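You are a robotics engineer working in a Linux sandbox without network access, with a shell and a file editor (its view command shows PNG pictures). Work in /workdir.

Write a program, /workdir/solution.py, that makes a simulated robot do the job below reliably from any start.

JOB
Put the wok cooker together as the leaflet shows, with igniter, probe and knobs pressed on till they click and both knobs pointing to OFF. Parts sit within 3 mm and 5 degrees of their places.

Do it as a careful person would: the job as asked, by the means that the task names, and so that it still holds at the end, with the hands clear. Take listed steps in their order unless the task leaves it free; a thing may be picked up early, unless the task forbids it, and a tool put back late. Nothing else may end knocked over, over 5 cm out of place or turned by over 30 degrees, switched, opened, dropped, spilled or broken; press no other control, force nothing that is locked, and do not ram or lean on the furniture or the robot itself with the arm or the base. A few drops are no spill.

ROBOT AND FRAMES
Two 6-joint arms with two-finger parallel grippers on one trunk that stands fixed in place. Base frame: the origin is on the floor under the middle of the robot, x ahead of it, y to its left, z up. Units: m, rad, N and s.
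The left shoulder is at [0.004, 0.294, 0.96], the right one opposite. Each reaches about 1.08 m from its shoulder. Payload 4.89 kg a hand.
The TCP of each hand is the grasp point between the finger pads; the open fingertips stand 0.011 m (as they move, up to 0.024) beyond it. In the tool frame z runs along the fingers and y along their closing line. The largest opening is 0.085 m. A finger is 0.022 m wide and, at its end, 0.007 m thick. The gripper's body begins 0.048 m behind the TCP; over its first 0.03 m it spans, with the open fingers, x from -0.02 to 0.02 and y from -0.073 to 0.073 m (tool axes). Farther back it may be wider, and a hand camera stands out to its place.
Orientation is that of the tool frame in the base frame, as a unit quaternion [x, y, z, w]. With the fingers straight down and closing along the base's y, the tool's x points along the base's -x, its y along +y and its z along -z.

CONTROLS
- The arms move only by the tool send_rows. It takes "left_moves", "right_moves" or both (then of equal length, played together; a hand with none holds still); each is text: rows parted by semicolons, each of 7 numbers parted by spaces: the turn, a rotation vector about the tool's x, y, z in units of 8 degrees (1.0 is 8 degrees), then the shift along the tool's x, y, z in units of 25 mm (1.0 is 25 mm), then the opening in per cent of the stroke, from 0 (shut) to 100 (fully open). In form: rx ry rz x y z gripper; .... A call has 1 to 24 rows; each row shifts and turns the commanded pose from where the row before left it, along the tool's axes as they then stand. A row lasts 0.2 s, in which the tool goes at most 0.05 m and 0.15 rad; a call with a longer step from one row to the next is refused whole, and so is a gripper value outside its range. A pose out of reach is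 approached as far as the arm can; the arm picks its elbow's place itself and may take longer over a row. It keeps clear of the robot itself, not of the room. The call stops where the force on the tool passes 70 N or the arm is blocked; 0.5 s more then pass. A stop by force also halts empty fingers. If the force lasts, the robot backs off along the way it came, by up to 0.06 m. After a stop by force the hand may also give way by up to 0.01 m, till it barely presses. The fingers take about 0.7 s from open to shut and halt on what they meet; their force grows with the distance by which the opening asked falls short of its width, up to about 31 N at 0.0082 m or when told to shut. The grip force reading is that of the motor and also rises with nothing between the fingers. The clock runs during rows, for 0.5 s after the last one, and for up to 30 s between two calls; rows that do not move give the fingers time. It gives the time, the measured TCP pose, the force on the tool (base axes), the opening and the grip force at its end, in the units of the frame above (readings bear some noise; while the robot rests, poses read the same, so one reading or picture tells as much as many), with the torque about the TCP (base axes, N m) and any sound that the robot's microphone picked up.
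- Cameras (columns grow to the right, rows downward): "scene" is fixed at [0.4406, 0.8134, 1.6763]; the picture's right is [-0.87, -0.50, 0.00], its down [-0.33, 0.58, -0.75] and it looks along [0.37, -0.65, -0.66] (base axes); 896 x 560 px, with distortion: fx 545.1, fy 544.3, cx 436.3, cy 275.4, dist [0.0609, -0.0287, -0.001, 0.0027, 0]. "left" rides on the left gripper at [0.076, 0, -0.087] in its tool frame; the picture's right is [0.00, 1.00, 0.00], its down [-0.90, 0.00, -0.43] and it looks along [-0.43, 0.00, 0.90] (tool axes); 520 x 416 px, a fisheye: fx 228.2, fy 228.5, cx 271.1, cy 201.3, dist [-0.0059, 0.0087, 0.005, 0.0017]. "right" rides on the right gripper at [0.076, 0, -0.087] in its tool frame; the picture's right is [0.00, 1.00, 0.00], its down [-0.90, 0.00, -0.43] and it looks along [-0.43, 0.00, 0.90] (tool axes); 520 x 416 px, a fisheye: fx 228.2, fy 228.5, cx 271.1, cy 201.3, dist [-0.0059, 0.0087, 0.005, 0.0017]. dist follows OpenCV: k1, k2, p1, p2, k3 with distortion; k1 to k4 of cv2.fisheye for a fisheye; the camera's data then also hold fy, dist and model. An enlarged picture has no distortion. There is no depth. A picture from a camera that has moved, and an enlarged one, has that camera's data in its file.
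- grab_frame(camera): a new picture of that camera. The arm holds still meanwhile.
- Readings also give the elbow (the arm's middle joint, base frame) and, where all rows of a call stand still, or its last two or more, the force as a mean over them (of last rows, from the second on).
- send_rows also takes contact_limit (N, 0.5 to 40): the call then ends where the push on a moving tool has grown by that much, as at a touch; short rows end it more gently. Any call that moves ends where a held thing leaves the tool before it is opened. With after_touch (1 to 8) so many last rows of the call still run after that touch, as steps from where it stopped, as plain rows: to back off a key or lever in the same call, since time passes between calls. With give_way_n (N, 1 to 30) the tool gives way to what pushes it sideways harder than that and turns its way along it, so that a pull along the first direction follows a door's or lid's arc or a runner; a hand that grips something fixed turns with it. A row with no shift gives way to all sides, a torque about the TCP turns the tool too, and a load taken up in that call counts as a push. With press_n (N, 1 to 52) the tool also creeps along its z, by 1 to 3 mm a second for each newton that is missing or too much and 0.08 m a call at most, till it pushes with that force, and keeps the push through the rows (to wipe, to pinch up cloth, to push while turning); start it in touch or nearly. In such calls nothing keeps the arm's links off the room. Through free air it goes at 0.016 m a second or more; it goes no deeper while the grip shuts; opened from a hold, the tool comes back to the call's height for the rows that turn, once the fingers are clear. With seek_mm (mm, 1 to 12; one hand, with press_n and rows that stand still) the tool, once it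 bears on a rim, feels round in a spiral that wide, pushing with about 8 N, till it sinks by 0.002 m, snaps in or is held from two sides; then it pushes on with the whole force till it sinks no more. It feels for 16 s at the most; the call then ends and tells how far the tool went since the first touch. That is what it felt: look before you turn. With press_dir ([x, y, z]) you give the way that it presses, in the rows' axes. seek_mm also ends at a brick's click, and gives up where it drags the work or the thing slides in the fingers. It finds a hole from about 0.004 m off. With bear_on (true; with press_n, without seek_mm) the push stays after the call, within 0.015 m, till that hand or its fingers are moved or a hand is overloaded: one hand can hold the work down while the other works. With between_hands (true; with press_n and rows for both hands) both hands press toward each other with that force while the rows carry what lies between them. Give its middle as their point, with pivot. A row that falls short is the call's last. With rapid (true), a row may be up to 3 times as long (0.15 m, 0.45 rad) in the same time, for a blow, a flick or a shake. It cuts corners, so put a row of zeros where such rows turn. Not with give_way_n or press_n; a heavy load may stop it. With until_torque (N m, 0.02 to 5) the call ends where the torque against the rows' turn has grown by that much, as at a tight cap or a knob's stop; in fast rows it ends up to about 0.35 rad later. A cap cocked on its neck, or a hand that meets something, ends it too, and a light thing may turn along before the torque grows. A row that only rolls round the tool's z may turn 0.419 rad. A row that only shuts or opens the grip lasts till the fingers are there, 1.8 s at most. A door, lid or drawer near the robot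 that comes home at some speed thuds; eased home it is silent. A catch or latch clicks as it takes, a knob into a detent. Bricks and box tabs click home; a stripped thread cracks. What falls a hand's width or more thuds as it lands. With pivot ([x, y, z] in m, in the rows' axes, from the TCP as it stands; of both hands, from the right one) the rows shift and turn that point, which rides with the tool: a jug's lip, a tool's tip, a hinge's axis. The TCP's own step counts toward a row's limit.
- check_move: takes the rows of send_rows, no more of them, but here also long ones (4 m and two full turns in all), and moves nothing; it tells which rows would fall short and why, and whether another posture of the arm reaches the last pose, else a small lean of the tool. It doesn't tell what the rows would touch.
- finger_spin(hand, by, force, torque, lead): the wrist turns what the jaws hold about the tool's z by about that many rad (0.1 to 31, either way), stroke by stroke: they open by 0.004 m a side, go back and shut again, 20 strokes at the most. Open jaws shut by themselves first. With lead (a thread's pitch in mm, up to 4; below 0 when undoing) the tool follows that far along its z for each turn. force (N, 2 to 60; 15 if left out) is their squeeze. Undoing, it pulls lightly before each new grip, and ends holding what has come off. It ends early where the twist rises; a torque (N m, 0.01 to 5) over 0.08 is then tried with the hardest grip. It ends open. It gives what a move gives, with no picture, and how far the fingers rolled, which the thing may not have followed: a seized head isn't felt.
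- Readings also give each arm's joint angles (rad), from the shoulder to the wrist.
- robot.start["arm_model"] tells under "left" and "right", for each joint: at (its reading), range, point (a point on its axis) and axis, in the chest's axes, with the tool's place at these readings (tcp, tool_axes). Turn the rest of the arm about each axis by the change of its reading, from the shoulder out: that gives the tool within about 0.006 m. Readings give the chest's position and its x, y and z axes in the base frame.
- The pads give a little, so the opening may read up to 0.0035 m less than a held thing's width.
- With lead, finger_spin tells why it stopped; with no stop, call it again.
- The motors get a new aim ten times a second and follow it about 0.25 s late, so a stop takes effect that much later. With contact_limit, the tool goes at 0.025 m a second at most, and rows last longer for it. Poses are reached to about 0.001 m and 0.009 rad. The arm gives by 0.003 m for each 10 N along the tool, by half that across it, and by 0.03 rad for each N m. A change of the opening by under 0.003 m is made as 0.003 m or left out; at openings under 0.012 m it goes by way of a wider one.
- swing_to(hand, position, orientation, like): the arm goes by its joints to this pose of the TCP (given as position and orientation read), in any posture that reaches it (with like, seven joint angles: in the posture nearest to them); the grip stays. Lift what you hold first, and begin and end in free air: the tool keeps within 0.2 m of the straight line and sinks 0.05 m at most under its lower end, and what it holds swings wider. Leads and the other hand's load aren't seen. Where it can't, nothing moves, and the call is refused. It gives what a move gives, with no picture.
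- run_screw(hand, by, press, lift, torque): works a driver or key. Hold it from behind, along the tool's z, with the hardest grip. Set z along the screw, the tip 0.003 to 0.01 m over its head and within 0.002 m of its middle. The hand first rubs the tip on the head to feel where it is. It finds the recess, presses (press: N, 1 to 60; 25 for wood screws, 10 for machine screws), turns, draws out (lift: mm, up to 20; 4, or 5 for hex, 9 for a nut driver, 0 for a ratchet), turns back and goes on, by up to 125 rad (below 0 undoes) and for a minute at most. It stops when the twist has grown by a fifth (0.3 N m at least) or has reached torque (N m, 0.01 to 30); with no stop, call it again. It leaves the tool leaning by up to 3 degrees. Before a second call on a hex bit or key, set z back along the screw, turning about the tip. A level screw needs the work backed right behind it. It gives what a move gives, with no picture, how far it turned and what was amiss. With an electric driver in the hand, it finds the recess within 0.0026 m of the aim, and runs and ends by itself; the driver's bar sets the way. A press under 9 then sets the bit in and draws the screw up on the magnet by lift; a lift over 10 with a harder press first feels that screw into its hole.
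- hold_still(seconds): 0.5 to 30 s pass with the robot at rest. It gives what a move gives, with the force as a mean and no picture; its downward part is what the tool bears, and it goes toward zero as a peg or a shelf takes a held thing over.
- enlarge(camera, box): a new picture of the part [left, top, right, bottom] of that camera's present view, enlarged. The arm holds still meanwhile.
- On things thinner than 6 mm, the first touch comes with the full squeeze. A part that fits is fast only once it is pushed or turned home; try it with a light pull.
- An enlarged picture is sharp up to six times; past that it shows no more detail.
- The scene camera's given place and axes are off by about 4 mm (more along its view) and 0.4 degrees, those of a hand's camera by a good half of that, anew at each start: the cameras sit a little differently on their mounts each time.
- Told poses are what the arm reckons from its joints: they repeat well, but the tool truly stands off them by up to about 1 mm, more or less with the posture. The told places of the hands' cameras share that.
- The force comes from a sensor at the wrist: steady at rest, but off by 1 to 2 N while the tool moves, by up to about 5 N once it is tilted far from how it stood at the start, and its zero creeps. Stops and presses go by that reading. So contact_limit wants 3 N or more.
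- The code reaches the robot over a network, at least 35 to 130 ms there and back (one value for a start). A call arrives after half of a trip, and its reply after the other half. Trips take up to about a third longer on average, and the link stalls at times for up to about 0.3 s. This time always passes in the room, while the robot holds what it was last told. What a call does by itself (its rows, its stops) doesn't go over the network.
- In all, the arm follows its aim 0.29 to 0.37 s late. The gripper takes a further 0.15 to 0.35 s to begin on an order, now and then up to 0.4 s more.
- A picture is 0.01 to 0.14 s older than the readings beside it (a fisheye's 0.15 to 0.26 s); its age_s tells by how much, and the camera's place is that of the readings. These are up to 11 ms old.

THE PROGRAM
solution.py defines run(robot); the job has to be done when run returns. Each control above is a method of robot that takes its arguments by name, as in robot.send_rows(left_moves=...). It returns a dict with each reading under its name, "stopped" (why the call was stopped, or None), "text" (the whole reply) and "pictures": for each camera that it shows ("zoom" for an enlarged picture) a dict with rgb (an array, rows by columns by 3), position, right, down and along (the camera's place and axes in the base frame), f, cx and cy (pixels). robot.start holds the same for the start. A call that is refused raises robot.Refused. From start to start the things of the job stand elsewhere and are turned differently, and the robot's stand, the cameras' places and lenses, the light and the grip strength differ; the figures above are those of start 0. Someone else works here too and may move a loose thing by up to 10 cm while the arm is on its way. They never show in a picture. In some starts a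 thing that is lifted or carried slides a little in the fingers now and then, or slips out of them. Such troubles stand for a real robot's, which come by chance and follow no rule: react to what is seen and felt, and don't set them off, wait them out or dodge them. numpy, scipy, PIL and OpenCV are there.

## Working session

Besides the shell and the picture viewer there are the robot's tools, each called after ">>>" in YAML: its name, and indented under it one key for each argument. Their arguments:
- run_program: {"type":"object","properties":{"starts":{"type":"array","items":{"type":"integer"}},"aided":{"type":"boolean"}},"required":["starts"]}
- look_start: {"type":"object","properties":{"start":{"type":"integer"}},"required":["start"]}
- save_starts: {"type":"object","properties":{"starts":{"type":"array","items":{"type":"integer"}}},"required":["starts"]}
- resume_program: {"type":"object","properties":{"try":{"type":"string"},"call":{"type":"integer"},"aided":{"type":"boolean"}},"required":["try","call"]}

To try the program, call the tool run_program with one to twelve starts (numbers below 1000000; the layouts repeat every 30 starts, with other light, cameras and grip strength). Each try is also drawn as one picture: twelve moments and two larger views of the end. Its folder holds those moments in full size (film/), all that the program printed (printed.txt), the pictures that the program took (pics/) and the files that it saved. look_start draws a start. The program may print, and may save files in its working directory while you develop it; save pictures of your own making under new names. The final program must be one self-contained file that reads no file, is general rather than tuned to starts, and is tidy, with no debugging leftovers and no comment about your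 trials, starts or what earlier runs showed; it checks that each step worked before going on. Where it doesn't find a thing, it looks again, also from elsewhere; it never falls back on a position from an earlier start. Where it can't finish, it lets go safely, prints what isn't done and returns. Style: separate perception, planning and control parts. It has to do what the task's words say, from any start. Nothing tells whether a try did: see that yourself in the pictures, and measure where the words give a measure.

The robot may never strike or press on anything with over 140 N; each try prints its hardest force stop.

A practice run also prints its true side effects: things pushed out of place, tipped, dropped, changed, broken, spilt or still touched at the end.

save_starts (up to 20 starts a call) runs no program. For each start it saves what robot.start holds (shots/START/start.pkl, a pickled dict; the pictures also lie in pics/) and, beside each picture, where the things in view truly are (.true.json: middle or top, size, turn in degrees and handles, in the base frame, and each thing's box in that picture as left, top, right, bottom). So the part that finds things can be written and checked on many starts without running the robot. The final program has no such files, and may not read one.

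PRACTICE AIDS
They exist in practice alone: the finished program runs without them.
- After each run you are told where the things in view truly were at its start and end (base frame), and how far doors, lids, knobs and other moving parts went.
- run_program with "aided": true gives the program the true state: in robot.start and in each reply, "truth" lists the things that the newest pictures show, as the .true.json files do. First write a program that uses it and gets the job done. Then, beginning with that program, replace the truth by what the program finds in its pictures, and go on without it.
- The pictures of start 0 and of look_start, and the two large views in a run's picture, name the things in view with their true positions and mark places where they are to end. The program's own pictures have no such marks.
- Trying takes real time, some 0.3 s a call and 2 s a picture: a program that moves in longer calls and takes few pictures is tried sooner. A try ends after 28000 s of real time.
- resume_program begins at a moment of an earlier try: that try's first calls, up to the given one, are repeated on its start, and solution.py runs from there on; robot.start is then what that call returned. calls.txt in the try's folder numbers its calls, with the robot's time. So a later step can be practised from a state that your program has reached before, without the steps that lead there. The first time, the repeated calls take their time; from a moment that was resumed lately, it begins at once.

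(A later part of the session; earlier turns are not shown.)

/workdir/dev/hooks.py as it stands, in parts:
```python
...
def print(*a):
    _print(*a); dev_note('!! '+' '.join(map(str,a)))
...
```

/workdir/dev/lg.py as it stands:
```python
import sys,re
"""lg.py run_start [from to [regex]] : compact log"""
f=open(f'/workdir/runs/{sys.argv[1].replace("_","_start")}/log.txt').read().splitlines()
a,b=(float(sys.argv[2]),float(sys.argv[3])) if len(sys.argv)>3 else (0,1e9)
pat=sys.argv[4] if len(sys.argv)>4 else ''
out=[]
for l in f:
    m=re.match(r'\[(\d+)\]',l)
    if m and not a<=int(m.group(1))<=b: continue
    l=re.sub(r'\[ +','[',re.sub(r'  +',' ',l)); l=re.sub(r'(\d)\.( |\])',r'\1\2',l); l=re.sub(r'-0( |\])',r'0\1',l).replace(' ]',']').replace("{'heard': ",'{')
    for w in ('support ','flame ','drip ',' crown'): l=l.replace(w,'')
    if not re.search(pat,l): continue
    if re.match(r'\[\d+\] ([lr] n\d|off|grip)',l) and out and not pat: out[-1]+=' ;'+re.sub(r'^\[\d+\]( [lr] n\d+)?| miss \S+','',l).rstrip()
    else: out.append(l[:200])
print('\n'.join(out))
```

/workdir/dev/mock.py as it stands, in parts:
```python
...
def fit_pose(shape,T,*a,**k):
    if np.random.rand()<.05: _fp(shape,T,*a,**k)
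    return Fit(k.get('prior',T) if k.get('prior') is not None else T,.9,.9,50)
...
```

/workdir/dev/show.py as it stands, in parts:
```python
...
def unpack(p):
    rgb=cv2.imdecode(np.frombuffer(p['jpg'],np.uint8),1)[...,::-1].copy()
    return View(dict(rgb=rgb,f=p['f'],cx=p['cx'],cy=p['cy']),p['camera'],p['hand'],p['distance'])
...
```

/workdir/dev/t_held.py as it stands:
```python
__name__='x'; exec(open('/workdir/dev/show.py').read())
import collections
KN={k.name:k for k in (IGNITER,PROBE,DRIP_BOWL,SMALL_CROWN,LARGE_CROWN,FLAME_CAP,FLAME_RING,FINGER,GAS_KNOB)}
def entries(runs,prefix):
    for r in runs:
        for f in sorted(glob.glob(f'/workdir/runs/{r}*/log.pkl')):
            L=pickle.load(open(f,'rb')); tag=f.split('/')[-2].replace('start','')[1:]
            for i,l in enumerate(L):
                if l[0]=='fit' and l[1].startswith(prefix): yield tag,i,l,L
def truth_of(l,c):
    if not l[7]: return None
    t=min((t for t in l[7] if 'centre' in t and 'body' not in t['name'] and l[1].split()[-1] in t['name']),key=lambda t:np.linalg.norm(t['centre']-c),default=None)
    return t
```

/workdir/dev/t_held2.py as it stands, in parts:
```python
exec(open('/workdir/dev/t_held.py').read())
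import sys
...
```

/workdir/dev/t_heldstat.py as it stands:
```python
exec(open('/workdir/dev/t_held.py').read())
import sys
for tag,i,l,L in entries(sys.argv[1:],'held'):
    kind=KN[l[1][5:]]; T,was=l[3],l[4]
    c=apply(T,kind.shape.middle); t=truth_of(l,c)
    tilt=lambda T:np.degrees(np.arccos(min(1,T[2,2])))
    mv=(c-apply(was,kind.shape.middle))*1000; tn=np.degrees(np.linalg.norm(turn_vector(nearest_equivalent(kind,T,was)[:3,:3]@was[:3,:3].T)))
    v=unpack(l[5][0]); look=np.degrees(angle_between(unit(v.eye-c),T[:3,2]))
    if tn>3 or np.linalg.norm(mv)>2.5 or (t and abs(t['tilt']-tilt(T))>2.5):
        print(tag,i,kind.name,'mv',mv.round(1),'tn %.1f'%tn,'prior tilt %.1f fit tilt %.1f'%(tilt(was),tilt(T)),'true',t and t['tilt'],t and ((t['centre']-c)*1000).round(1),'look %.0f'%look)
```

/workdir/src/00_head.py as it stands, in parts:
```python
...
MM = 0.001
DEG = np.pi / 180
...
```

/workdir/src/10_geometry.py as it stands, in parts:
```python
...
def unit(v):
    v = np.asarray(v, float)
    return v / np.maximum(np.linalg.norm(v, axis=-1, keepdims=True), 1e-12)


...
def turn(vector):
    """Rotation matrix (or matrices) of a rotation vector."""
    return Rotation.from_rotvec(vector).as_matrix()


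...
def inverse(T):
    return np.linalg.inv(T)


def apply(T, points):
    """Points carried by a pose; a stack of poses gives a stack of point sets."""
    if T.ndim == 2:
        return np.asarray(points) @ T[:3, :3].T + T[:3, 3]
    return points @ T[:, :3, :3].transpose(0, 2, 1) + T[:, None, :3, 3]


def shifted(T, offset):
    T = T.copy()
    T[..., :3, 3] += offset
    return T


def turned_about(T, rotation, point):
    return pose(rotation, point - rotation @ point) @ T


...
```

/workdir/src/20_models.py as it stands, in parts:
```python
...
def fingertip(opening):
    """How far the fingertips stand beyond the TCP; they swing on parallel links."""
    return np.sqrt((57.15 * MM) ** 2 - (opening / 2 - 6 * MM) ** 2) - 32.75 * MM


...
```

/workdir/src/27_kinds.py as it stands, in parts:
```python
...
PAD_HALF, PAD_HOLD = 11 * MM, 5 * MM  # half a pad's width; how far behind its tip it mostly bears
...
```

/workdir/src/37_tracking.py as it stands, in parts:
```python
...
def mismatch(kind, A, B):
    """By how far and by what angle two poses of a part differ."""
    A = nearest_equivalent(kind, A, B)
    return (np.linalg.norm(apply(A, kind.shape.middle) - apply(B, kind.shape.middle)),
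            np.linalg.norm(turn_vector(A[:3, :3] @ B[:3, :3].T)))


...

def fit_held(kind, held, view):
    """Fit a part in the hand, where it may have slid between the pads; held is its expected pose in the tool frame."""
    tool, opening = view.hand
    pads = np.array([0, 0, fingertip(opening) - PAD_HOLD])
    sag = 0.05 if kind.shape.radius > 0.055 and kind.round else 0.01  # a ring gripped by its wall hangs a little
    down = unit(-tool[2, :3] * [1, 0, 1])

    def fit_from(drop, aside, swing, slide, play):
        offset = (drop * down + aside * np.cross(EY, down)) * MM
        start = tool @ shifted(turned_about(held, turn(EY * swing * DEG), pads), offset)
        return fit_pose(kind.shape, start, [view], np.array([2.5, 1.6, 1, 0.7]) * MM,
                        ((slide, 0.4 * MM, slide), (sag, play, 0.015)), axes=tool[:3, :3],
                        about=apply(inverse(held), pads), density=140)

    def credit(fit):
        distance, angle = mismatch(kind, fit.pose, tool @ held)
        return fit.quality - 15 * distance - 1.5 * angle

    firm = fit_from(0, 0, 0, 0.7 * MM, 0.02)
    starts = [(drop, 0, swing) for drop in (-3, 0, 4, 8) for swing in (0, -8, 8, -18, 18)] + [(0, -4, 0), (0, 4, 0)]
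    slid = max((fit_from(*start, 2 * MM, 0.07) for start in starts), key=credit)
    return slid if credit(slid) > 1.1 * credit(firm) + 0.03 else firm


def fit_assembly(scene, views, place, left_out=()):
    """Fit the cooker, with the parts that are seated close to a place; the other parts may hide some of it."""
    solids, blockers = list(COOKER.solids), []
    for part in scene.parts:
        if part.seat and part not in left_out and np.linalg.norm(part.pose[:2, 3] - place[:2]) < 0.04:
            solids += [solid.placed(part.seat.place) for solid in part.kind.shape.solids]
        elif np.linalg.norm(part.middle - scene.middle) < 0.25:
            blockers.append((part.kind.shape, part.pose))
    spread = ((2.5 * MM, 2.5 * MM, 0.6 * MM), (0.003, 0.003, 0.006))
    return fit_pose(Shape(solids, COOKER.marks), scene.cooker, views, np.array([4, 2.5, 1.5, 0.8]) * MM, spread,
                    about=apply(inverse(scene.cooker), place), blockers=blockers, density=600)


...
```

>>> run_program:
  starts: [21,22,23,24,25,26,28,29]
  aided: true

```text
start 21: the program ran to its end; ended at 469 s after 252 calls; force stops 0; side effects: none; picture: runs/015_start21/film.png
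truly, at the start (base frame, m): wok cooker body middle [0.865, 0.235, 0.945], turned -90.0 degrees; drip bowl middle [0.715, 0.664, 0.92], turned -88.0 degrees; large grey crown middle [0.832, 0.457, 0.922], turned -170.0 degrees; small brass crown middle [0.682, 0.399, 0.923], turned 76.0 degrees; black flame ring middle [0.848, -0.01, 0.918], turned -58.0 degrees; black flame cap middle [0.714, -0.08, 0.92], turned 124.0 degrees; wok support finger middle [0.84, -0.25, 0.944], turned 95.0 degrees; wok support finger middle [0.78, -0.165, 0.944], turned 82.0 degrees; wok support finger middle [0.728, -0.188, 0.944], turned -90.0 degrees; wok support finger middle [0.674, -0.188, 0.944], turned -90.0 degrees; white igniter middle [0.661, 0.497, 0.919], turned -9.0 degrees; copper flame probe middle [0.708, 0.534, 0.919], turned -134.0 degrees; black gas knob middle [0.67, 0.049, 0.924], turned 162.0 degrees; black gas knob middle [0.678, -0.012, 0.924], turned -90.0 degrees; small drying board middle [0.755, -0.085, 0.906], turned -90.0 degrees
truly, at the end (base frame, m): wok cooker body middle [0.865, 0.235, 0.945], turned -90.0 degrees; drip bowl middle [0.88, 0.234, 0.97], turned -126.0 degrees; large grey crown middle [0.881, 0.234, 0.984], turned 117.0 degrees; small brass crown middle [0.881, 0.234, 0.99], turned 172.0 degrees; black flame ring middle [0.881, 0.234, 0.994], turned 13.0 degrees; black flame cap middle [0.882, 0.235, 1.002], turned 116.0 degrees; wok support finger middle [0.814, 0.168, 0.994], turned -135.0 degrees; wok support finger middle [0.815, 0.302, 0.994], turned 135.0 degrees; wok support finger middle [0.948, 0.169, 0.994], turned -46.0 degrees; wok support finger middle [0.948, 0.301, 0.994], turned 45.0 degrees; white igniter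 middle [0.881, 0.263, 0.993], turned 80.0 degrees; copper flame probe middle [0.881, 0.207, 0.993], turned -146.0 degrees; black gas knob middle [0.729, 0.195, 0.974], turned -91.0 degrees; black gas knob middle [0.729, 0.275, 0.974], turned -90.0 degrees
truly, parts that move: left pan cupboard door turns from 0 (shut) to 94 (open) degrees: 0 at the start, 0 to 0 on the way, 0 at the end; top drawer unit drawer slides from 0 (shut) to 475 (open) mm: 0 at the start, 0 to 0 on the way, 0 at the end; right pan cupboard door turns from 0 (shut) to 94 (open) degrees: 0 at the start, 0 to 0 on the way, 0 at the end
Trouble: the brass crown is not as it was seen.
The cooker is assembled.
clock 470 real 527 cpu 26

start 22: the program ran to its end; ended at 474 s after 255 calls; force stops 0; side effects: none; picture: runs/015_start22/film.png
truly, at the start (base frame, m): wok cooker body middle [0.759, 0.183, 0.945], turned -93.0 degrees; drip bowl middle [0.625, 0.614, 0.92], turned -8.0 degrees; large grey crown middle [0.776, 0.401, 0.922], turned -166.0 degrees; small brass crown middle [0.61, 0.46, 0.923], turned 65.0 degrees; black flame ring middle [0.684, -0.039, 0.918], turned -91.0 degrees; black flame cap middle [0.572, -0.106, 0.92], turned -20.0 degrees; wok support finger middle [0.733, -0.193, 0.944], turned 104.0 degrees; wok support finger middle [0.659, -0.237, 0.944], turned 83.0 degrees; wok support finger middle [0.619, -0.24, 0.944], turned -91.0 degrees; wok support finger middle [0.563, -0.19, 0.944], turned 64.0 degrees; white igniter middle [0.615, 0.357, 0.919], turned -70.0 degrees; copper flame probe middle [0.533, 0.318, 0.907], turned 158.0 degrees; black gas knob middle [0.549, -0.039, 0.924], turned 119.0 degrees; black gas knob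 middle [0.675, -0.15, 0.924], turned -168.0 degrees; large drying board middle [0.67, 0.512, 0.906], turned -90.0 degrees
truly, at the end (base frame, m): wok cooker body middle [0.759, 0.183, 0.945], turned -93.0 degrees; drip bowl middle [0.774, 0.182, 0.97], turned -40.0 degrees; large grey crown middle [0.774, 0.182, 0.984], turned 141.0 degrees; small brass crown middle [0.774, 0.182, 0.99], turned -9.0 degrees; black flame ring middle [0.774, 0.182, 0.994], turned -106.0 degrees; black flame cap middle [0.774, 0.182, 1.002], turned -18.0 degrees; wok support finger middle [0.711, 0.252, 0.994], turned 132.0 degrees; wok support finger middle [0.705, 0.119, 0.994], turned -138.0 degrees; wok support finger middle [0.837, 0.113, 0.994], turned -48.0 degrees; wok support finger middle [0.844, 0.245, 0.994], turned 42.0 degrees; white igniter middle [0.776, 0.211, 0.993], turned 65.0 degrees; copper flame probe middle [0.773, 0.154, 0.993], turned 55.0 degrees; black gas knob middle [0.621, 0.15, 0.974], turned -94.0 degrees; black gas knob middle [0.625, 0.23, 0.974], turned -93.0 degrees; large drying board middle [0.67, 0.512, 0.906], turned -90.0 degrees
truly, parts that move: left pan cupboard door turns from 0 (shut) to 94 (open) degrees: 0 at the start, 0 to 0 on the way, 0 at the end; top drawer unit drawer slides from 0 (shut) to 475 (open) mm: 0 at the start, 0 to 0 on the way, 0 at the end; right pan cupboard door turns from 0 (shut) to 94 (open) degrees: 0 at the start, 0 to 0 on the way, 0 at the end
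Trouble: the drip bowl is not as it was seen.
The cooker is assembled.
clock 474 real 519 cpu 27

start 23: the program ran to its end; ended at 565 s after 268 calls; force stops 0; side effects: none; picture: runs/015_start23/film.png
truly, at the start (base frame, m): wok cooker body middle [0.829, 0.083, 0.945], turned -90.0 degrees; drip bowl middle [0.808, 0.502, 0.92], turned 172.0 degrees; large grey crown middle [0.823, 0.307, 0.922], turned -92.0 degrees; small brass crown middle [0.722, 0.246, 0.923], turned 87.0 degrees; black flame ring middle [0.833, -0.17, 0.918], turned -170.0 degrees; black flame cap middle [0.683, -0.232, 0.92], turned -90.0 degrees; wok support finger middle [0.834, -0.315, 0.944], turned -118.0 degrees; wok support finger middle [0.782, -0.338, 0.944], turned -90.0 degrees; wok support finger middle [0.728, -0.338, 0.944], turned -90.0 degrees; wok support finger middle [0.674, -0.338, 0.944], turned -90.0 degrees; white igniter middle [0.733, 0.369, 0.919], turned 151.0 degrees; copper flame probe middle [0.682, 0.49, 0.919], turned -126.0 degrees; black gas knob middle [0.681, -0.104, 0.924], turned 72.0 degrees; black gas knob middle [0.656, -0.172, 0.924], turned 45.0 degrees
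truly, at the end (base frame, m): wok cooker body middle [0.829, 0.083, 0.945], turned -90.0 degrees; drip bowl middle [0.845, 0.084, 0.97], turned 151.0 degrees; large grey crown middle [0.846, 0.083, 0.984], turned -170.0 degrees; small brass crown middle [0.846, 0.083, 0.99], turned 80.0 degrees; black flame ring middle [0.846, 0.083, 0.994], turned -159.0 degrees; black flame cap middle [0.846, 0.082, 1.002], turned -141.0 degrees; wok support finger middle [0.779, 0.016, 0.994], turned -135.0 degrees; wok support finger middle [0.779, 0.149, 0.994], turned 135.0 degrees; wok support finger middle [0.912, 0.15, 0.994], turned 45.0 degrees; wok support finger middle [0.912, 0.017, 0.994], turned -45.0 degrees; white igniter middle [0.845, 0.112, 0.993], turned -169.0 degrees; copper flame probe middle [0.845, 0.055, 0.993], turned -180.0 degrees; black gas knob middle [0.693, 0.123, 0.974], turned -91.0 degrees; black gas knob middle [0.693, 0.043, 0.974], turned -90.0 degrees
truly, parts that move: top drawer unit drawer slides from 0 (shut) to 475 (open) mm: 0 at the start, 0 to 0 on the way, 0 at the end; right pan cupboard door turns from 0 (shut) to 94 (open) degrees: 0 at the start, 0 to 0 on the way, 0 at the end
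The cooker is assembled.
clock 565 real 589 cpu 27

start 24: the program ran to its end; ended at 547 s after 283 calls; force stops 0; side effects: none; picture: runs/015_start24/film.png
truly, at the start (base frame, m): wok cooker body middle [0.765, 0.135, 0.945], turned -90.0 degrees; drip bowl middle [0.72, 0.552, 0.92], turned -90.0 degrees; large grey crown middle [0.75, 0.391, 0.922], turned -85.0 degrees; small brass crown middle [0.584, 0.327, 0.923], turned -125.0 degrees; black flame ring middle [0.757, -0.123, 0.918], turned -163.0 degrees; black flame cap middle [0.592, -0.136, 0.92], turned 167.0 degrees; wok support finger middle [0.767, -0.285, 0.944], turned 172.0 degrees; wok support finger middle [0.682, -0.288, 0.944], turned -90.0 degrees; wok support finger middle [0.628, -0.288, 0.944], turned -90.0 degrees; wok support finger middle [0.559, -0.275, 0.944], turned -101.0 degrees; white igniter middle [0.555, 0.538, 0.907], turned 163.0 degrees; copper flame probe middle [0.657, 0.355, 0.919], turned -129.0 degrees; black gas knob middle [0.539, -0.049, 0.92], turned -145.0 degrees; black gas knob middle [0.62, -0.052, 0.924], turned 132.0 degrees; large drying board middle [0.697, 0.469, 0.906], turned -90.0 degrees; small drying board middle [0.655, -0.185, 0.906], turned -90.0 degrees
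truly, at the end (base frame, m): wok cooker body middle [0.765, 0.135, 0.945], turned -90.0 degrees; drip bowl middle [0.781, 0.136, 0.97], turned -127.0 degrees; large grey crown middle [0.782, 0.135, 0.984], turned -138.0 degrees; small brass crown middle [0.782, 0.135, 0.99], turned -179.0 degrees; black flame ring middle [0.783, 0.135, 0.994], turned 156.0 degrees; black flame cap middle [0.782, 0.134, 1.002], turned 166.0 degrees; wok support finger middle [0.715, 0.068, 0.994], turned -135.0 degrees; wok support finger middle [0.714, 0.201, 0.994], turned 135.0 degrees; wok support finger middle [0.848, 0.201, 0.994], turned 45.0 degrees; wok support finger middle [0.847, 0.068, 0.994], turned -45.0 degrees; white igniter middle [0.781, 0.163, 0.993], turned -121.0 degrees; copper flame probe middle [0.781, 0.106, 0.993], turned -156.0 degrees; black gas knob middle [0.629, 0.175, 0.974], turned -91.0 degrees; black gas knob middle [0.629, 0.095, 0.974], turned -91.0 degrees; large drying board middle [0.697, 0.469, 0.906], turned -90.0 degrees
truly, parts that move: left pan cupboard door turns from 0 (shut) to 94 (open) degrees: 0 at the start, 0 to 0 on the way, 0 at the end; top drawer unit drawer slides from 0 (shut) to 475 (open) mm: 0 at the start, 0 to 0 on the way, 0 at the end; right pan cupboard door turns from 0 (shut) to 94 (open) degrees: 0 at the start, 0 to 0 on the way, 0 at the end
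Trouble: the left arm stopped on its way: stopped in row 4 (left hand): the held thing left the tool; the commanded pose is now the measured one.
The cooker is assembled.
clock 547 real 571 cpu 38

start 25: the program ran to its end; ended at 600 s after 299 calls; force stops 0; side effects: none; picture: runs/015_start25/film.png
truly, at the start (base frame, m): wok cooker body middle [0.815, 0.085, 0.945], turned -90.0 degrees; drip bowl middle [0.775, 0.483, 0.92], turned 13.0 degrees; large grey crown middle [0.775, 0.307, 0.922], turned -90.0 degrees; small brass crown middle [0.61, 0.5, 0.923], turned -165.0 degrees; black flame ring middle [0.78, -0.147, 0.918], turned -10.0 degrees; black flame cap middle [0.65, -0.294, 0.92], turned -148.0 degrees; wok support finger middle [0.784, -0.382, 0.944], turned -105.0 degrees; wok support finger middle [0.71, -0.408, 0.944], turned 112.0 degrees; wok support finger middle [0.865, -0.256, 0.922], turned 170.0 degrees; wok support finger middle [0.742, -0.279, 0.944], turned 77.0 degrees; white igniter middle [0.611, 0.383, 0.919], turned -32.0 degrees; copper flame probe middle [0.61, 0.266, 0.919], turned -124.0 degrees; black gas knob middle [0.616, -0.075, 0.924], turned -168.0 degrees; black gas knob middle [0.628, -0.162, 0.924], turned -90.0 degrees; small drying board middle [0.705, -0.235, 0.906], turned -90.0 degrees; large drying board middle [0.726, 0.412, 0.906], turned -90.0 degrees
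truly, at the end (base frame, m): wok cooker body middle [0.815, 0.085, 0.945], turned -90.0 degrees; drip bowl middle [0.831, 0.085, 0.97], turned -19.0 degrees; large grey crown middle [0.831, 0.085, 0.984], turned -151.0 degrees; small brass crown middle [0.831, 0.084, 0.99], turned 91.0 degrees; black flame ring middle [0.829, 0.087, 0.997], turned -30.0 degrees; black flame cap middle [0.832, 0.084, 1.002], turned -154.0 degrees; wok support finger middle [0.765, 0.018, 0.994], turned -135.0 degrees; wok support finger middle [0.897, 0.019, 0.994], turned -45.0 degrees; wok support finger middle [0.764, 0.151, 0.994], turned 135.0 degrees; wok support finger middle [0.898, 0.151, 0.994], turned 45.0 degrees; white igniter middle [0.831, 0.113, 0.993], turned 113.0 degrees; copper flame probe middle [0.831, 0.056, 0.993], turned -174.0 degrees; black gas knob middle [0.679, 0.125, 0.974], turned -90.0 degrees; black gas knob middle [0.679, 0.045, 0.974], turned -90.0 degrees
truly, parts that move: left pan cupboard door turns from 0 (shut) to 94 (open) degrees: 0 at the start, 0 to 0 on the way, 0 at the end; top drawer unit drawer slides from 0 (shut) to 475 (open) mm: 0 at the start, 0 to 0 on the way, 0 at the end; right pan cupboard door turns from 0 (shut) to 94 (open) degrees: 0 at the start, 0 to 0 on the way, 0 at the end
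Trouble: the left arm stopped on its way: stopped in row 10 (left hand): the held thing left the tool; the commanded pose is now the measured one.
The cooker is assembled.
clock 600 real 655 cpu 34

start 26: the program ran to its end; ended at 525 s after 290 calls; force stops 0; side effects: none; picture: runs/015_start26/film.png
truly, at the start (base frame, m): wok cooker body middle [0.715, 0.085, 0.945], turned -90.0 degrees; drip bowl middle [0.647, 0.495, 0.92], turned -87.0 degrees; large grey crown middle [0.722, 0.314, 0.922], turned -124.0 degrees; small brass crown middle [0.504, 0.341, 0.919], turned 84.0 degrees; black flame ring middle [0.661, -0.155, 0.918], turned 8.0 degrees; black flame cap middle [0.502, -0.241, 0.92], turned -79.0 degrees; wok support finger middle [0.687, -0.281, 0.944], turned -123.0 degrees; wok support finger middle [0.632, -0.338, 0.944], turned -90.0 degrees; wok support finger middle [0.578, -0.338, 0.944], turned -90.0 degrees; wok support finger middle [0.684, -0.385, 0.944], turned 108.0 degrees; white igniter middle [0.591, 0.378, 0.919], turned 19.0 degrees; copper flame probe middle [0.561, 0.319, 0.919], turned -147.0 degrees; black gas knob middle [0.528, -0.092, 0.924], turned -90.0 degrees; black gas knob middle [0.515, -0.365, 0.924], turned 135.0 degrees; small drying board middle [0.605, -0.235, 0.906], turned -90.0 degrees; large drying board middle [0.629, 0.411, 0.906], turned -87.0 degrees
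truly, at the end (base frame, m): wok cooker body middle [0.715, 0.085, 0.945], turned -90.0 degrees; drip bowl middle [0.731, 0.085, 0.97], turned -127.0 degrees; large grey crown middle [0.732, 0.085, 0.984], turned -166.0 degrees; small brass crown middle [0.732, 0.085, 0.99], turned 29.0 degrees; black flame ring middle [0.731, 0.084, 0.994], turned 3.0 degrees; black flame cap middle [0.732, 0.085, 1.002], turned -77.0 degrees; wok support finger middle [0.798, 0.018, 0.994], turned -45.0 degrees; wok support finger middle [0.665, 0.018, 0.994], turned -135.0 degrees; wok support finger middle [0.665, 0.152, 0.994], turned 135.0 degrees; wok support finger middle [0.798, 0.151, 0.994], turned 45.0 degrees; white igniter middle [0.731, 0.113, 0.993], turned 38.0 degrees; copper flame probe middle [0.731, 0.056, 0.993], turned 178.0 degrees; black gas knob middle [0.579, 0.045, 0.974], turned -90.0 degrees; black gas knob middle [0.579, 0.125, 0.974], turned -90.0 degrees; large drying board middle [0.629, 0.411, 0.906], turned -87.0 degrees; small drying board middle [0.605, -0.235, 0.906], turned -90.0 degrees
truly, parts that move: left pan cupboard door turns from 0 (shut) to 94 (open) degrees: 0 at the start, 0 to 0 on the way, 0 at the end; top drawer unit drawer slides from 0 (shut) to 475 (open) mm: 0 at the start, 0 to 0 on the way, 0 at the end
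Trouble: the right arm stopped on its way: stopped in row 4 (right hand): the held thing left the tool; the commanded pose is now the measured one.
Trouble: the knob is not as it was seen.
Trouble: the right arm stopped on its way: stopped in row 7 (right hand): the held thing left the tool; the commanded pose is now the measured one.
The cooker is assembled.
clock 525 real 575 cpu 31

start 28: the program ran to its end; ended at 522 s after 271 calls; force stops 0; side effects: none; picture: runs/015_start28/film.png
truly, at the start (base frame, m): wok cooker body middle [0.715, 0.185, 0.945], turned -90.0 degrees; drip bowl middle [0.642, 0.595, 0.92], turned -90.0 degrees; large grey crown middle [0.668, 0.407, 0.922], turned -90.0 degrees; small brass crown middle [0.514, 0.56, 0.923], turned -149.0 degrees; black flame ring middle [0.683, -0.052, 0.918], turned -127.0 degrees; black flame cap middle [0.507, -0.129, 0.92], turned -130.0 degrees; wok support finger middle [0.682, -0.238, 0.944], turned -92.0 degrees; wok support finger middle [0.628, -0.236, 0.944], turned -92.0 degrees; wok support finger middle [0.672, -0.17, 0.944], turned -1.0 degrees; wok support finger middle [0.564, -0.25, 0.944], turned 34.0 degrees; white igniter middle [0.546, 0.341, 0.919], turned -121.0 degrees; copper flame probe middle [0.59, 0.408, 0.919], turned -106.0 degrees; black gas knob middle [0.533, 0.013, 0.924], turned -92.0 degrees; black gas knob middle [0.545, -0.045, 0.924], turned -72.0 degrees; small drying board middle [0.605, -0.132, 0.906], turned -92.0 degrees; large drying board middle [0.62, 0.512, 0.906], turned -90.0 degrees
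truly, at the end (base frame, m): wok cooker body middle [0.715, 0.185, 0.945], turned -90.0 degrees; drip bowl middle [0.732, 0.185, 0.97], turned -130.0 degrees; large grey crown middle [0.731, 0.185, 0.984], turned -148.0 degrees; small brass crown middle [0.731, 0.184, 0.99], turned 116.0 degrees; black flame ring middle [0.732, 0.184, 0.994], turned -148.0 degrees; black flame cap middle [0.732, 0.184, 1.002], turned -171.0 degrees; wok support finger middle [0.664, 0.118, 0.994], turned -135.0 degrees; wok support finger middle [0.798, 0.251, 0.994], turned 45.0 degrees; wok support finger middle [0.665, 0.251, 0.994], turned 135.0 degrees; wok support finger middle [0.798, 0.119, 0.994], turned -46.0 degrees; white igniter middle [0.731, 0.213, 0.993], turned 171.0 degrees; copper flame probe middle [0.731, 0.156, 0.993], turned -152.0 degrees; black gas knob middle [0.579, 0.225, 0.974], turned -90.0 degrees; black gas knob middle [0.579, 0.145, 0.974], turned -90.0 degrees; large drying board middle [0.62, 0.512, 0.906], turned -90.0 degrees
truly, parts that move: left pan cupboard door turns from 0 (shut) to 94 (open) degrees: 0 at the start, 0 to 0 on the way, 0 at the end; top drawer unit drawer slides from 0 (shut) to 475 (open) mm: 0 at the start, 0 to 0 on the way, 0 at the end; right pan cupboard door turns from 0 (shut) to 94 (open) degrees: 0 at the start, 0 to 0 on the way, 0 at the end
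The cooker is assembled.
clock 522 real 567 cpu 29

start 29: the program ran to its end; ended at 494 s after 254 calls; force stops 0; side effects: none; picture: runs/015_start29/film.png
truly, at the start (base frame, m): wok cooker body middle [0.715, 0.135, 0.945], turned -90.0 degrees; drip bowl middle [0.705, 0.542, 0.92], turned -11.0 degrees; large grey crown middle [0.66, 0.364, 0.922], turned -91.0 degrees; small brass crown middle [0.512, 0.368, 0.923], turned 67.0 degrees; black flame ring middle [0.624, -0.065, 0.918], turned 179.0 degrees; black flame cap middle [0.515, -0.105, 0.92], turned -153.0 degrees; wok support finger middle [0.719, -0.356, 0.944], turned 165.0 degrees; wok support finger middle [0.658, -0.263, 0.944], turned -165.0 degrees; wok support finger middle [0.578, -0.288, 0.944], turned -90.0 degrees; wok support finger middle [0.503, -0.219, 0.944], turned 95.0 degrees; white igniter middle [0.568, 0.58, 0.919], turned -164.0 degrees; copper flame probe middle [0.535, 0.566, 0.919], turned 121.0 degrees; black gas knob middle [0.528, -0.042, 0.924], turned -90.0 degrees; black gas knob middle [0.618, -0.189, 0.924], turned -140.0 degrees; small drying board middle [0.605, -0.185, 0.906], turned -90.0 degrees; large drying board middle [0.613, 0.47, 0.906], turned -91.0 degrees
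truly, at the end (base frame, m): wok cooker body middle [0.715, 0.135, 0.945], turned -90.0 degrees; drip bowl middle [0.731, 0.134, 0.97], turned -46.0 degrees; large grey crown middle [0.73, 0.135, 0.984], turned -140.0 degrees; small brass crown middle [0.731, 0.136, 0.99], turned -1.0 degrees; black flame ring middle [0.731, 0.135, 0.994], turned 172.0 degrees; black flame cap middle [0.73, 0.135, 1.002], turned -171.0 degrees; wok support finger middle [0.665, 0.069, 0.994], turned -135.0 degrees; wok support finger middle [0.664, 0.201, 0.994], turned 135.0 degrees; wok support finger middle [0.798, 0.069, 0.994], turned -45.0 degrees; wok support finger middle [0.798, 0.202, 0.994], turned 45.0 degrees; white igniter middle [0.731, 0.163, 0.993], turned 172.0 degrees; copper flame probe middle [0.731, 0.106, 0.993], turned -170.0 degrees; black gas knob middle [0.579, 0.095, 0.974], turned -90.0 degrees; black gas knob middle [0.579, 0.175, 0.974], turned -90.0 degrees; large drying board middle [0.613, 0.47, 0.906], turned -91.0 degrees
truly, parts that move: left pan cupboard door turns from 0 (shut) to 94 (open) degrees: 0 at the start, 0 to 0 on the way, 0 at the end; right pan cupboard door turns from 0 (shut) to 94 (open) degrees: 0 at the start, 0 to 0 on the way, 0 at the end; top drawer unit drawer slides from 0 (shut) to 475 (open) mm: 0 at the start, 0 to 0 on the way, 0 at the end
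Trouble: the flame probe is not as it was seen.
The cooker is assembled.
clock 494 real 547 cpu 28
```

```bash
cd /workdir; ls runs/015_start25; python3 dev/lg.py 015_25 0 1000 '==|ring|!!|comb' | cut -c1-200; 
```

```text
calls.txt
film
film.png
log.pkl
log.txt
pics
printed.txt
solution.py
[26] #9 right: knob 1.67 [0.628 -0.162 0.923] t0 | cap 1.60 [0.65 -0.294 0.92] t0 | finger 1.50 [0.742 -0.279 0.944] t0 | finger 1.50 [0.71 -0.408 0.944] t0 | knob 1.45 [0.616 -0.076 0.923] t0 | finge
[70] == probe left cost 1.1 tilt 45/45 gap 7 grip 15
[103] == igniter left cost 1.2 tilt 46/45 gap 7 grip 14
[142] == bowl left cost 0.4 tilt 0/0 gap 7 grip 0
[176] == grey left cost 0.0 tilt 0/0 gap 7 grip 1
[200] == brass left cost 0.1 tilt 0/0 gap 7 grip 0
[216] !! Trouble: the left arm stopped on its way: stopped in row 10 (left hand): the held thing left the tool; the commanded pose is now the measured one.
[225] #107 comb: 1.54 [0.739 0.329 0.922] t0
[225] == brass left cost 0.1 tilt 0/0 gap 7 grip 0
[256] == ring left cost 0.1 tilt 12/12 gap 7 grip 4
[261] #127 pick ring: c0.64 s0.58 n321 mv[0.2 -0.5 1.1] tn[0 -0.1 0] | [-0.2 1 -0.1] t0
[272] #133 held ring: c0.43 s0.41 n223 mv[-0.7 0.9 -8] tn[4.6 0.8 0.4] | [-3.9 2.8 2.2] t6
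[281] == cap left cost 0.8 tilt 24/24 gap 7 grip 7
[310] #156 check ring: c0.44 s0.41 n766 mv[0.5 0.7 -0.7] tn[-0.5 -0.3 0] | [-3.3 0.6 4.5] t3
[326] == finger >> right cost 2.8 tilt 0/0 gap 7 grip 12
[354] == finger left cost 0.7 tilt 25/25 gap 7 grip 16
[390] == finger left cost 1.6 tilt 43/43 gap 7 grip 35
[419] == finger right cost 0.1 tilt 0/0 gap 7 grip 12
[447] == finger >> right cost 2.4 tilt 6/38 gap 7 grip 6
[471] == finger left cost 0.0 tilt 0/0 gap 7 grip 12
[509] == knob right cost 0.0 tilt 0/0 gap 7 grip 0
[545] == knob left cost 0.1 tilt 0/0 gap 7 grip 0
[600] !! The cooker is assembled.
```

```bash
cd /workdir; python3 dev/lg.py 015_25 256 312 | cut -c1-400; python3 dev/show.py 015_25 133 133r 156 156r s420 c3
```

```text
[256] #123 cooker check: c0.00 s0.00 n0 mv[0 0 0] tn[0 0 0] | [1 0.2 0.2] t0
[256] #124 check grey: c0.75 s0.79 n664 mv[0.1 -0.2 -0.3] tn[-0.1 -0.2 0] | [0.2 -0.6 0.7] t0
[256] #125 check brass: c0.75 s0.80 n454 mv[0.5 -0.3 -0.5] tn[0 -0.8 0] | [-0.5 0.7 0.9] t0
[256] == ring left cost 0.1 tilt 12/12 gap 7 grip 4
[261] #127 pick ring: c0.64 s0.58 n321 mv[0.2 -0.5 1.1] tn[0 -0.1 0] | [-0.2 1 -0.1] t0 ; grip 23.1 reads 22.4
[272] #133 held ring: c0.43 s0.41 n223 mv[-0.7 0.9 -8] tn[4.6 0.8 0.4] | [-3.9 2.8 2.2] t6
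[272] #134 assembly: c0.64 s0.59 n910 mv[0.6 -1 0.3] tn[0 0 -0.2] | [0.4 1.2 -0.1] t0 ; 9 F[0 -1 -1] w20.8 touch ; off [0.2 0.8 0.4] ; off [0.2 0.8 0.4]
[281] == cap left cost 0.8 tilt 24/24 gap 7 grip 7
[285] #140 pick cap: c0.87 s0.73 n159 mv[0.4 -0.8 0.6] tn[-0.1 -0.1 0] | [-0.3 1.1 -0.4] t0 ; grip 39.0 reads 38.4
[296] #146 held cap: c0.73 s0.56 n128 mv[-0.3 0.3 -0.3] tn[-0.7 -0.6 0] | [-0.4 1 -0.7] t0
[296] #147 assembly: c0.40 s0.46 n886 mv[0.7 -1.2 0.5] tn[0 0.2 -0.3] | [0.3 1.5 -0.3] t0 ; 9 F[-2 -1 8] w38.4 ; off [0 0.4 -0.1] ; off [0 0.4 -0.1] ; F[0 -1 1] w45.4 ; F[0 -2 0] w45.4
[310] #154 cooker check: c0.00 s0.00 n0 mv[0 0 0] tn[0 0 0] | [1 0.2 0.2] t0
[310] #155 check cap: c0.78 s0.78 n316 mv[0.7 -0.8 0.1] tn[0 -0.1 0] | [0.5 0.1 0.2] t0
[310] #156 check ring: c0.44 s0.41 n766 mv[0.5 0.7 -0.7] tn[-0.5 -0.3 0] | [-3.3 0.6 4.5] t3
```

View /tmp/m.png

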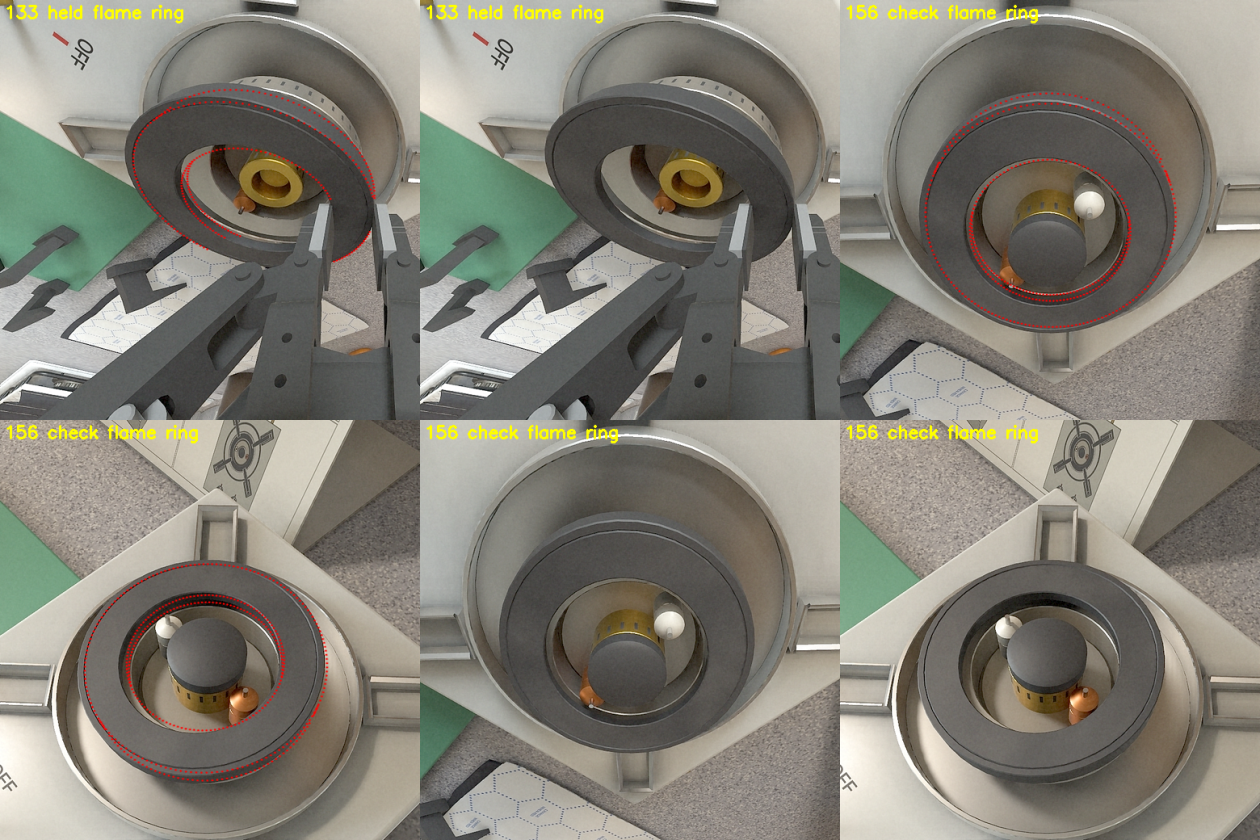

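```bash
cd /workdir; cat > dev/t_held4.py <<'E'
exec(open('/workdir/dev/t_held.py').read())
import sys
D=collections.defaultdict(list)
for tag,i,l,L in entries(sys.argv[1:],'held'):
    kind=KN[l[1][5:]]; T,was=l[3],l[4]
    t=truth_of(l,apply(T,kind.shape.middle))
    if not t: continue
    e=(t['centre']-apply(T,kind.shape.middle))*1000
    import re
    line=[x for x in open(f'/workdir/runs/0{tag.replace("_","_start")}/log.txt') if f'#{i} held' in x][0]
    c,s=map(float,re.search(r'c(\S+) s(\S+)',line.split(':')[1]).groups())
    D[kind.name].append((c+s,np.linalg.norm(e[:2]),tag,i))
for k,v in D.items():
    v.sort(); print(k,len(v),'median q %.2f'%v[len(v)//2][0],'lowest',[(round(a,2),round(b,1),t,i) for a,b,t,i in v[:4]],'worst',[(round(a,2),round(b,1),t,i) for a,b,t,i in sorted(v,key=lambda x:-x[1])[:3]])
E
python3 dev/t_held4.py 010 012 013 014 015 | sed 's/np.float64//g'; python3 dev/t_held2.py 015_25:133; python3 dev/t_heldstat.py 014 015
```

```text
igniter 36 median q 1.40 lowest [(0.72, (2.5), '15_21', 29), (1.02, (0.3), '15_24', 40), (1.03, (1.0), '15_26', 49), (1.12, (1.2), '15_28', 31)] worst [(1.43, (3.3), '14_11', 31), (1.48, (2.9), '12_11', 31), (1.12, (2.5), '14_20', 31)]
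flame probe 53 median q 1.50 lowest [(1.19, (0.9), '15_21', 44), (1.33, (1.6), '14_20', 49), (1.35, (0.4), '10_14', 56), (1.35, (0.9), '14_18', 63)] worst [(1.45, (2.1), '15_29', 56), (1.44, (2.0), '13_0', 32), (1.43, (1.7), '15_24', 57)]
drip bowl 29 median q 1.04 lowest [(0.74, (1.9), '14_18', 122), (0.84, (1.0), '15_21', 68), (0.93, (0.9), '13_2', 75), (0.94, (0.6), '13_0', 89)] worst [(1.03, (2.3), '12_11', 66), (1.13, (2.0), '14_11', 73), (0.74, (1.9), '14_18', 122)]
grey crown 29 median q 1.28 lowest [(1.11, (1.3), '15_21', 85), (1.13, (0.4), '10_14', 109), (1.13, (0.5), '13_0', 106), (1.13, (0.7), '14_16', 92)] worst [(1.14, (2.2), '12_11', 87), (1.2, (2.2), '14_11', 104), (1.34, (1.4), '12_17', 102)]
brass crown 28 median q 1.50 lowest [(1.31, (0.5), '14_15', 100), (1.36, (1.2), '15_29', 109), (1.39, (2.1), '10_27', 105), (1.4, (0.4), '14_6', 137)] worst [(1.68, (2.1), '14_20', 113), (1.39, (2.1), '10_27', 105), (1.44, (2.1), '15_28', 120)]
flame ring 28 median q 1.53 lowest [(0.84, (4.8), '15_25', 133), (1.34, (0.7), '14_15', 118), (1.38, (1.1), '15_23', 122), (1.39, (0.3), '15_21', 122)] worst [(0.84, (4.8), '15_25', 133), (1.5, (2.3), '14_11', 135), (1.45, (1.5), '15_28', 138)]
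flame cap 28 median q 1.45 lowest [(1.2, (0.8), '13_9', 170), (1.25, (0.6), '14_18', 198), (1.27, (0.6), '15_22', 138), (1.29, (1.1), '15_25', 146)] worst [(1.64, (1.9), '15_28', 151), (1.69, (1.9), '13_8', 131), (1.59, (1.9), '14_12', 134)]
support finger 126 median q 1.55 lowest [(0.99, (2.7), '14_11', 188), (1.05, (0.5), '15_26', 169), (1.06, (2.6), '15_21', 154), (1.11, (2.1), '10_14', 179)] worst [(1.16, (3.3), '15_21', 169), (0.99, (2.7), '14_11', 188), (1.51, (2.7), '15_21', 184)]
knob 58 median q 1.56 lowest [(1.27, (0.4), '14_10', 248), (1.34, (0.8), '10_13', 307), (1.38, (0.4), '14_18', 318), (1.38, (2.1), '14_6', 291)] worst [(1.5, (2.2), '14_11', 278), (1.61, (2.1), '15_26', 269), (1.38, (2.1), '14_6', 291)]
015_25:133 6
   firm q0.36 tilt 1.4 [-4.3  3.3 -5.7]
   (8, 0, 0) q0.84 tilt 4.7 [-3.9  2.8  2.2]
   (0, 4, 0) q0.69 tilt 2.8 [-0.5  0.4 -4.6]
   (8, 0, 8) q0.68 tilt 6.4 [-3.4  2.6  2. ]
   (4, 0, 8) q0.59 tilt 5.3 [-3.9  3.2 -1.6]
   (8, 0, 18) q0.53 tilt 18.2 [-3.   2.2  3. ]
   (8, 0, -18) q0.49 tilt 20.8 [-5.5  3.7  2.1]
   (4, 0, 0) q0.48 tilt 1.4 [-4.2  3.2 -1.2]
   (8, 0, -8) q0.47 tilt 5.7 [-4.7  3.6  2.6]
   (4, 0, 18) q0.47 tilt 17.1 [-2.6  1.9 -2.4]
14_11 259 knob mv [ 3.   0.1 -3. ] tn 2.7 prior tilt 0.2 fit tilt 2.5 true 0 [-0.9 -1.8  1.6] look 48
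14_11 278 knob mv [ 2.7  0.  -0.4] tn 2.2 prior tilt 0.2 fit tilt 2.3 true 0 [-1.6 -1.5  1. ] look 58
14_11 302 knob mv [-0.  -0.7  0.5] tn 2.8 prior tilt 0.2 fit tilt 2.6 true 0 [ 1.  -0.9 -0.2] look 70
14_12 243 knob mv [-0.8  0.   0.1] tn 0.3 prior tilt 0.1 fit tilt 0.3 true 3 [-0.8 -0.6  0.6] look 25
14_18 122 drip bowl mv [ 3.1 -0.5 -6.6] tn 0.4 prior tilt 0.3 fit tilt 0.7 true 7 [ 0.9  1.7 -4.1] look 52
14_20 83 drip bowl mv [-1.2 -0.4 -7.9] tn 2.1 prior tilt 0.1 fit tilt 2.0 true 5 [-1.   1.3  2.7] look 51
14_20 131 flame ring mv [-1.4  0.7 -5.8] tn 3.6 prior tilt 0.2 fit tilt 3.5 true 4 [-1.2 -0.2  0.6] look 67
14_20 211 support finger mv [ 0.9 -0.1 -2.9] tn 1.9 prior tilt 0.1 fit tilt 1.9 true 3 [ 0.9  0.6 -0.1] look 80
14_6 172 flame cap mv [ 0.5  0.8 -0.8] tn 2.4 prior tilt 0.1 fit tilt 2.4 true 5 [-0.8  0.7  0.6] look 26
15_21 29 igniter mv [ 0.2 -0.5 -0. ] tn 0.1 prior tilt 0.3 fit tilt 0.2 true 5 [-2.4 -0.4 -2.6] look 13
15_21 169 support finger mv [ 0.7  0.8 -5. ] tn 3.6 prior tilt 0.2 fit tilt 3.6 true 4 [-2.2 -2.5  0.6] look 20
15_21 184 support finger mv [ 0.3  1.3 -3.3] tn 2.0 prior tilt 0.1 fit tilt 1.9 true 2 [2.5 1.  0.6] look 58
15_21 236 knob mv [ 3.6 -0.1 -1.3] tn 2.2 prior tilt 0.1 fit tilt 2.2 true 0 [-1.8 -0.6  1.9] look 37
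15_23 73 drip bowl mv [ 3.8 -0.3 -2.1] tn 0.4 prior tilt 0.1 fit tilt 0.4 true 1 [-1.  -0.2  1.8] look 47
15_23 122 flame ring mv [-2.  -1.3 -1.6] tn 1.0 prior tilt 0.2 fit tilt 0.9 true 1 [-0.1 -1.1 -1.5] look 57
15_24 81 drip bowl mv [ 1.7 -0.3 -2.6] tn 1.7 prior tilt 0.5 fit tilt 2.0 true 2 [-1.   0.4  0.6] look 46
15_24 98 grey crown mv [ 0.3 -0.2 -3.4] tn 0.4 prior tilt 0.2 fit tilt 0.3 true 1 [-1.2  0.1  1.1] look 39
15_25 133 flame ring mv [-0.7  0.9 -8. ] tn 4.7 prior tilt 0.1 fit tilt 4.7 true 6 [-3.9  2.8  2.2] look 51
15_26 71 drip bowl mv [-1.1  0.2 -2.9] tn 2.1 prior tilt 0.2 fit tilt 1.9 true 2 [0.6 0.8 0.8] look 46
15_28 31 igniter mv [ 0.3  0.1 -0.2] tn 0.4 prior tilt 0.1 fit tilt 0.3 true 3 [-1.  -0.8 -1.2] look 81
15_28 151 flame cap mv [-0.4  1.1 -4.8] tn 0.5 prior tilt 0.2 fit tilt 0.6 true 1 [-0.7  1.8 -0. ] look 45
15_28 170 support finger mv [ 1.4 -1.4 -8.4] tn 0.4 prior tilt 0.1 fit tilt 0.5 true 0 [ 1.3  0.2 -0.8] look 36
15_28 185 support finger mv [ 1.2  1.3 -3.7] tn 0.6 prior tilt 0.2 fit tilt 0.4 true 2 [1.  1.4 0.9] look 28
15_29 79 drip bowl mv [ 3.1 -0.9 -1.6] tn 0.2 prior tilt 0.4 fit tilt 0.6 true 1 [ 0.6 -0.3  1.4] look 46
```

```bash
cd /workdir; python3 - <<'E'
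s=open('src/37_tracking.py').read()
old=s[s.index("def fit_held"):s.index("def fit_assembly")]
new='''def fit_held(kind, held, view):
    """Fit a part in the hand, where it may have slid between the pads; held is its expected pose in the tool frame."""
    tool, opening = view.hand
    pads = np.array([0, 0, fingertip(opening) - PAD_HOLD])
    sag = 0.05 if kind.shape.radius > 0.055 and kind.round else 0.01  # a ring gripped by its wall hangs a little
    down, random = unit(-tool[2, :3] * [1, 0, 1]), np.random.default_rng(0)

    def fit_from(T, slide=2 * MM, play=0.07):
        return fit_pose(kind.shape, tool @ T, [view], np.array([2.5, 1.6, 1, 0.7]) * MM,
                        ((slide, 0.4 * MM, slide), (sag, play, 0.015)), axes=tool[:3, :3],
                        about=apply(inverse(held), pads), density=140)

    def jolted(T, size):
        shift, swing = size * random.normal(size=(2, 3)) * [[3 * MM, 0, 3 * MM], [sag, 0.07, 0]]
        return shifted(turned_about(T, turn(swing), pads), shift)

    def credit(fit):
        distance, angle = mismatch(kind, fit.pose, tool @ held)
        return fit.quality - 15 * distance - 1.5 * angle

    firm = fit_from(held, 0.7 * MM, 0.02)
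    starts = [jolted(shifted(held, drop * MM * down), size) for drop in (-3, 0, 4, 8) for size in 3 * (0.5, 1, 1.5, 2)]
    slid = max(map(fit_from, starts), key=credit)
    for size in (1, 0.7, 0.4):
        slid = max([slid] + [fit_from(jolted(inverse(tool) @ slid.pose, size)) for _ in range(12)], key=credit)
    return slid if credit(slid) > 1.1 * credit(firm) + 0.03 else firm


'''
open('src/37_tracking.py','w').write(s.replace(old,new))
E
cat > dev/t_held3.py <<'E'
exec(open('/workdir/dev/t_held.py').read())
import sys
E=[];t0=time.time()
for tag,i,l,L in entries(sys.argv[1:],'held'):
    kind=KN[l[1][5:]]; T,was=l[3],l[4]; v=unpack(l[5][0])
    t=truth_of(l,apply(T,kind.shape.middle))
    if not t: continue
    f=fit_held(kind,inverse(v.hand[0])@was,v); N=f.pose
    tilt=lambda T:np.degrees(np.arccos(min(1,T[2,2])))
    e=[((t['centre']-apply(X,kind.shape.middle))*1000) for X in (T,N)]
    E.append([np.linalg.norm(x[:2]) for x in e]+[abs(tilt(X)-t['tilt']) for X in (T,N)])
    d,a=mismatch(kind,T,N)
    if d>.8*MM or a>1.2*DEG: print(tag,i,kind.name[-6:],'old',e[0].round(1),'%.1f'%tilt(T),'new',e[1].round(1),'%.1f'%tilt(N),'true',t['tilt'],'q%.2f'%f.quality,flush=True)
print(np.mean(E,0),len(E),(time.time()-t0)/len(E))
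E
export OMP_NUM_THREADS=1; (python3 dev/t_held3.py 012 013 014_start1 > /tmp/a.txt &  python3 dev/t_held3.py 014_start2 014_start6 015 010 > /tmp/b.txt; wait); cat /tmp/a.txt /tmp/b.txt
```

```text
12_17 37  probe old [-0.  -0.4  0.9] 8.3 new [-0.4  0.6  0. ] 0.2 true 0 q1.41
12_17 179 finger old [-0.8  0.8  0.8] 2.2 new [-1.2  1.1 -0.7] 1.7 true 2 q1.76
12_4 220 finger old [1.  0.3 0.8] 4.0 new [ 0.5 -0.2  0. ] 2.7 true 4 q1.41
13_6 58 gniter old [0.  2.1 0.6] 7.7 new [-0.4  0.7 -2.4] 0.4 true 1 q1.17
14_10 164 finger old [-0.2 -1.5  0.1] 0.0 new [ 0.3 -1.9 -0.8] 1.5 true 0 q1.65
14_12 31 gniter old [ 0.5  0.  -2.2] 0.2 new [-1.   0.4 -2. ] 1.2 true 2 q1.42
14_18 122 p bowl old [ 0.9  1.7 -4.1] 0.7 new [0.3 0.9 0.7] 7.2 true 7 q1.11
[1.00445817 1.0031845  0.6454689  0.57025071] 232 0.862871900714677
14_20 49  probe old [-1.6 -0.1  1.2] 1.1 new [-0.9 -0.5  1. ] 0.5 true 0 q1.33
14_20 83 p bowl old [-1.   1.3  2.7] 2.0 new [-0.4  1.4  1.1] 4.8 true 5 q1.18
15_21 29 gniter old [-2.4 -0.4 -2.6] 0.2 new [-2.1  0.3 -0.6] 2.9 true 5 q0.97
15_21 169 finger old [-2.2 -2.5  0.6] 3.6 new [-2.7 -3.  -2.2] 1.9 true 4 q1.16
15_21 236 knob old [-1.8 -0.6  1.9] 2.2 new [-0.6 -0.7  0.1] 1.7 true 0 q1.34
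15_25 133 e ring old [-3.9  2.8  2.2] 4.7 new [-0.5  0.7 -0.4] 6.1 true 6 q1.55
15_28 185 finger old [1.  1.4 0.9] 0.4 new [ 0.9  1.2 -0.1] 0.4 true 2 q1.35
[1.11517545 1.0858437  0.53882494 0.50073411] 183 0.8463733157173532
```

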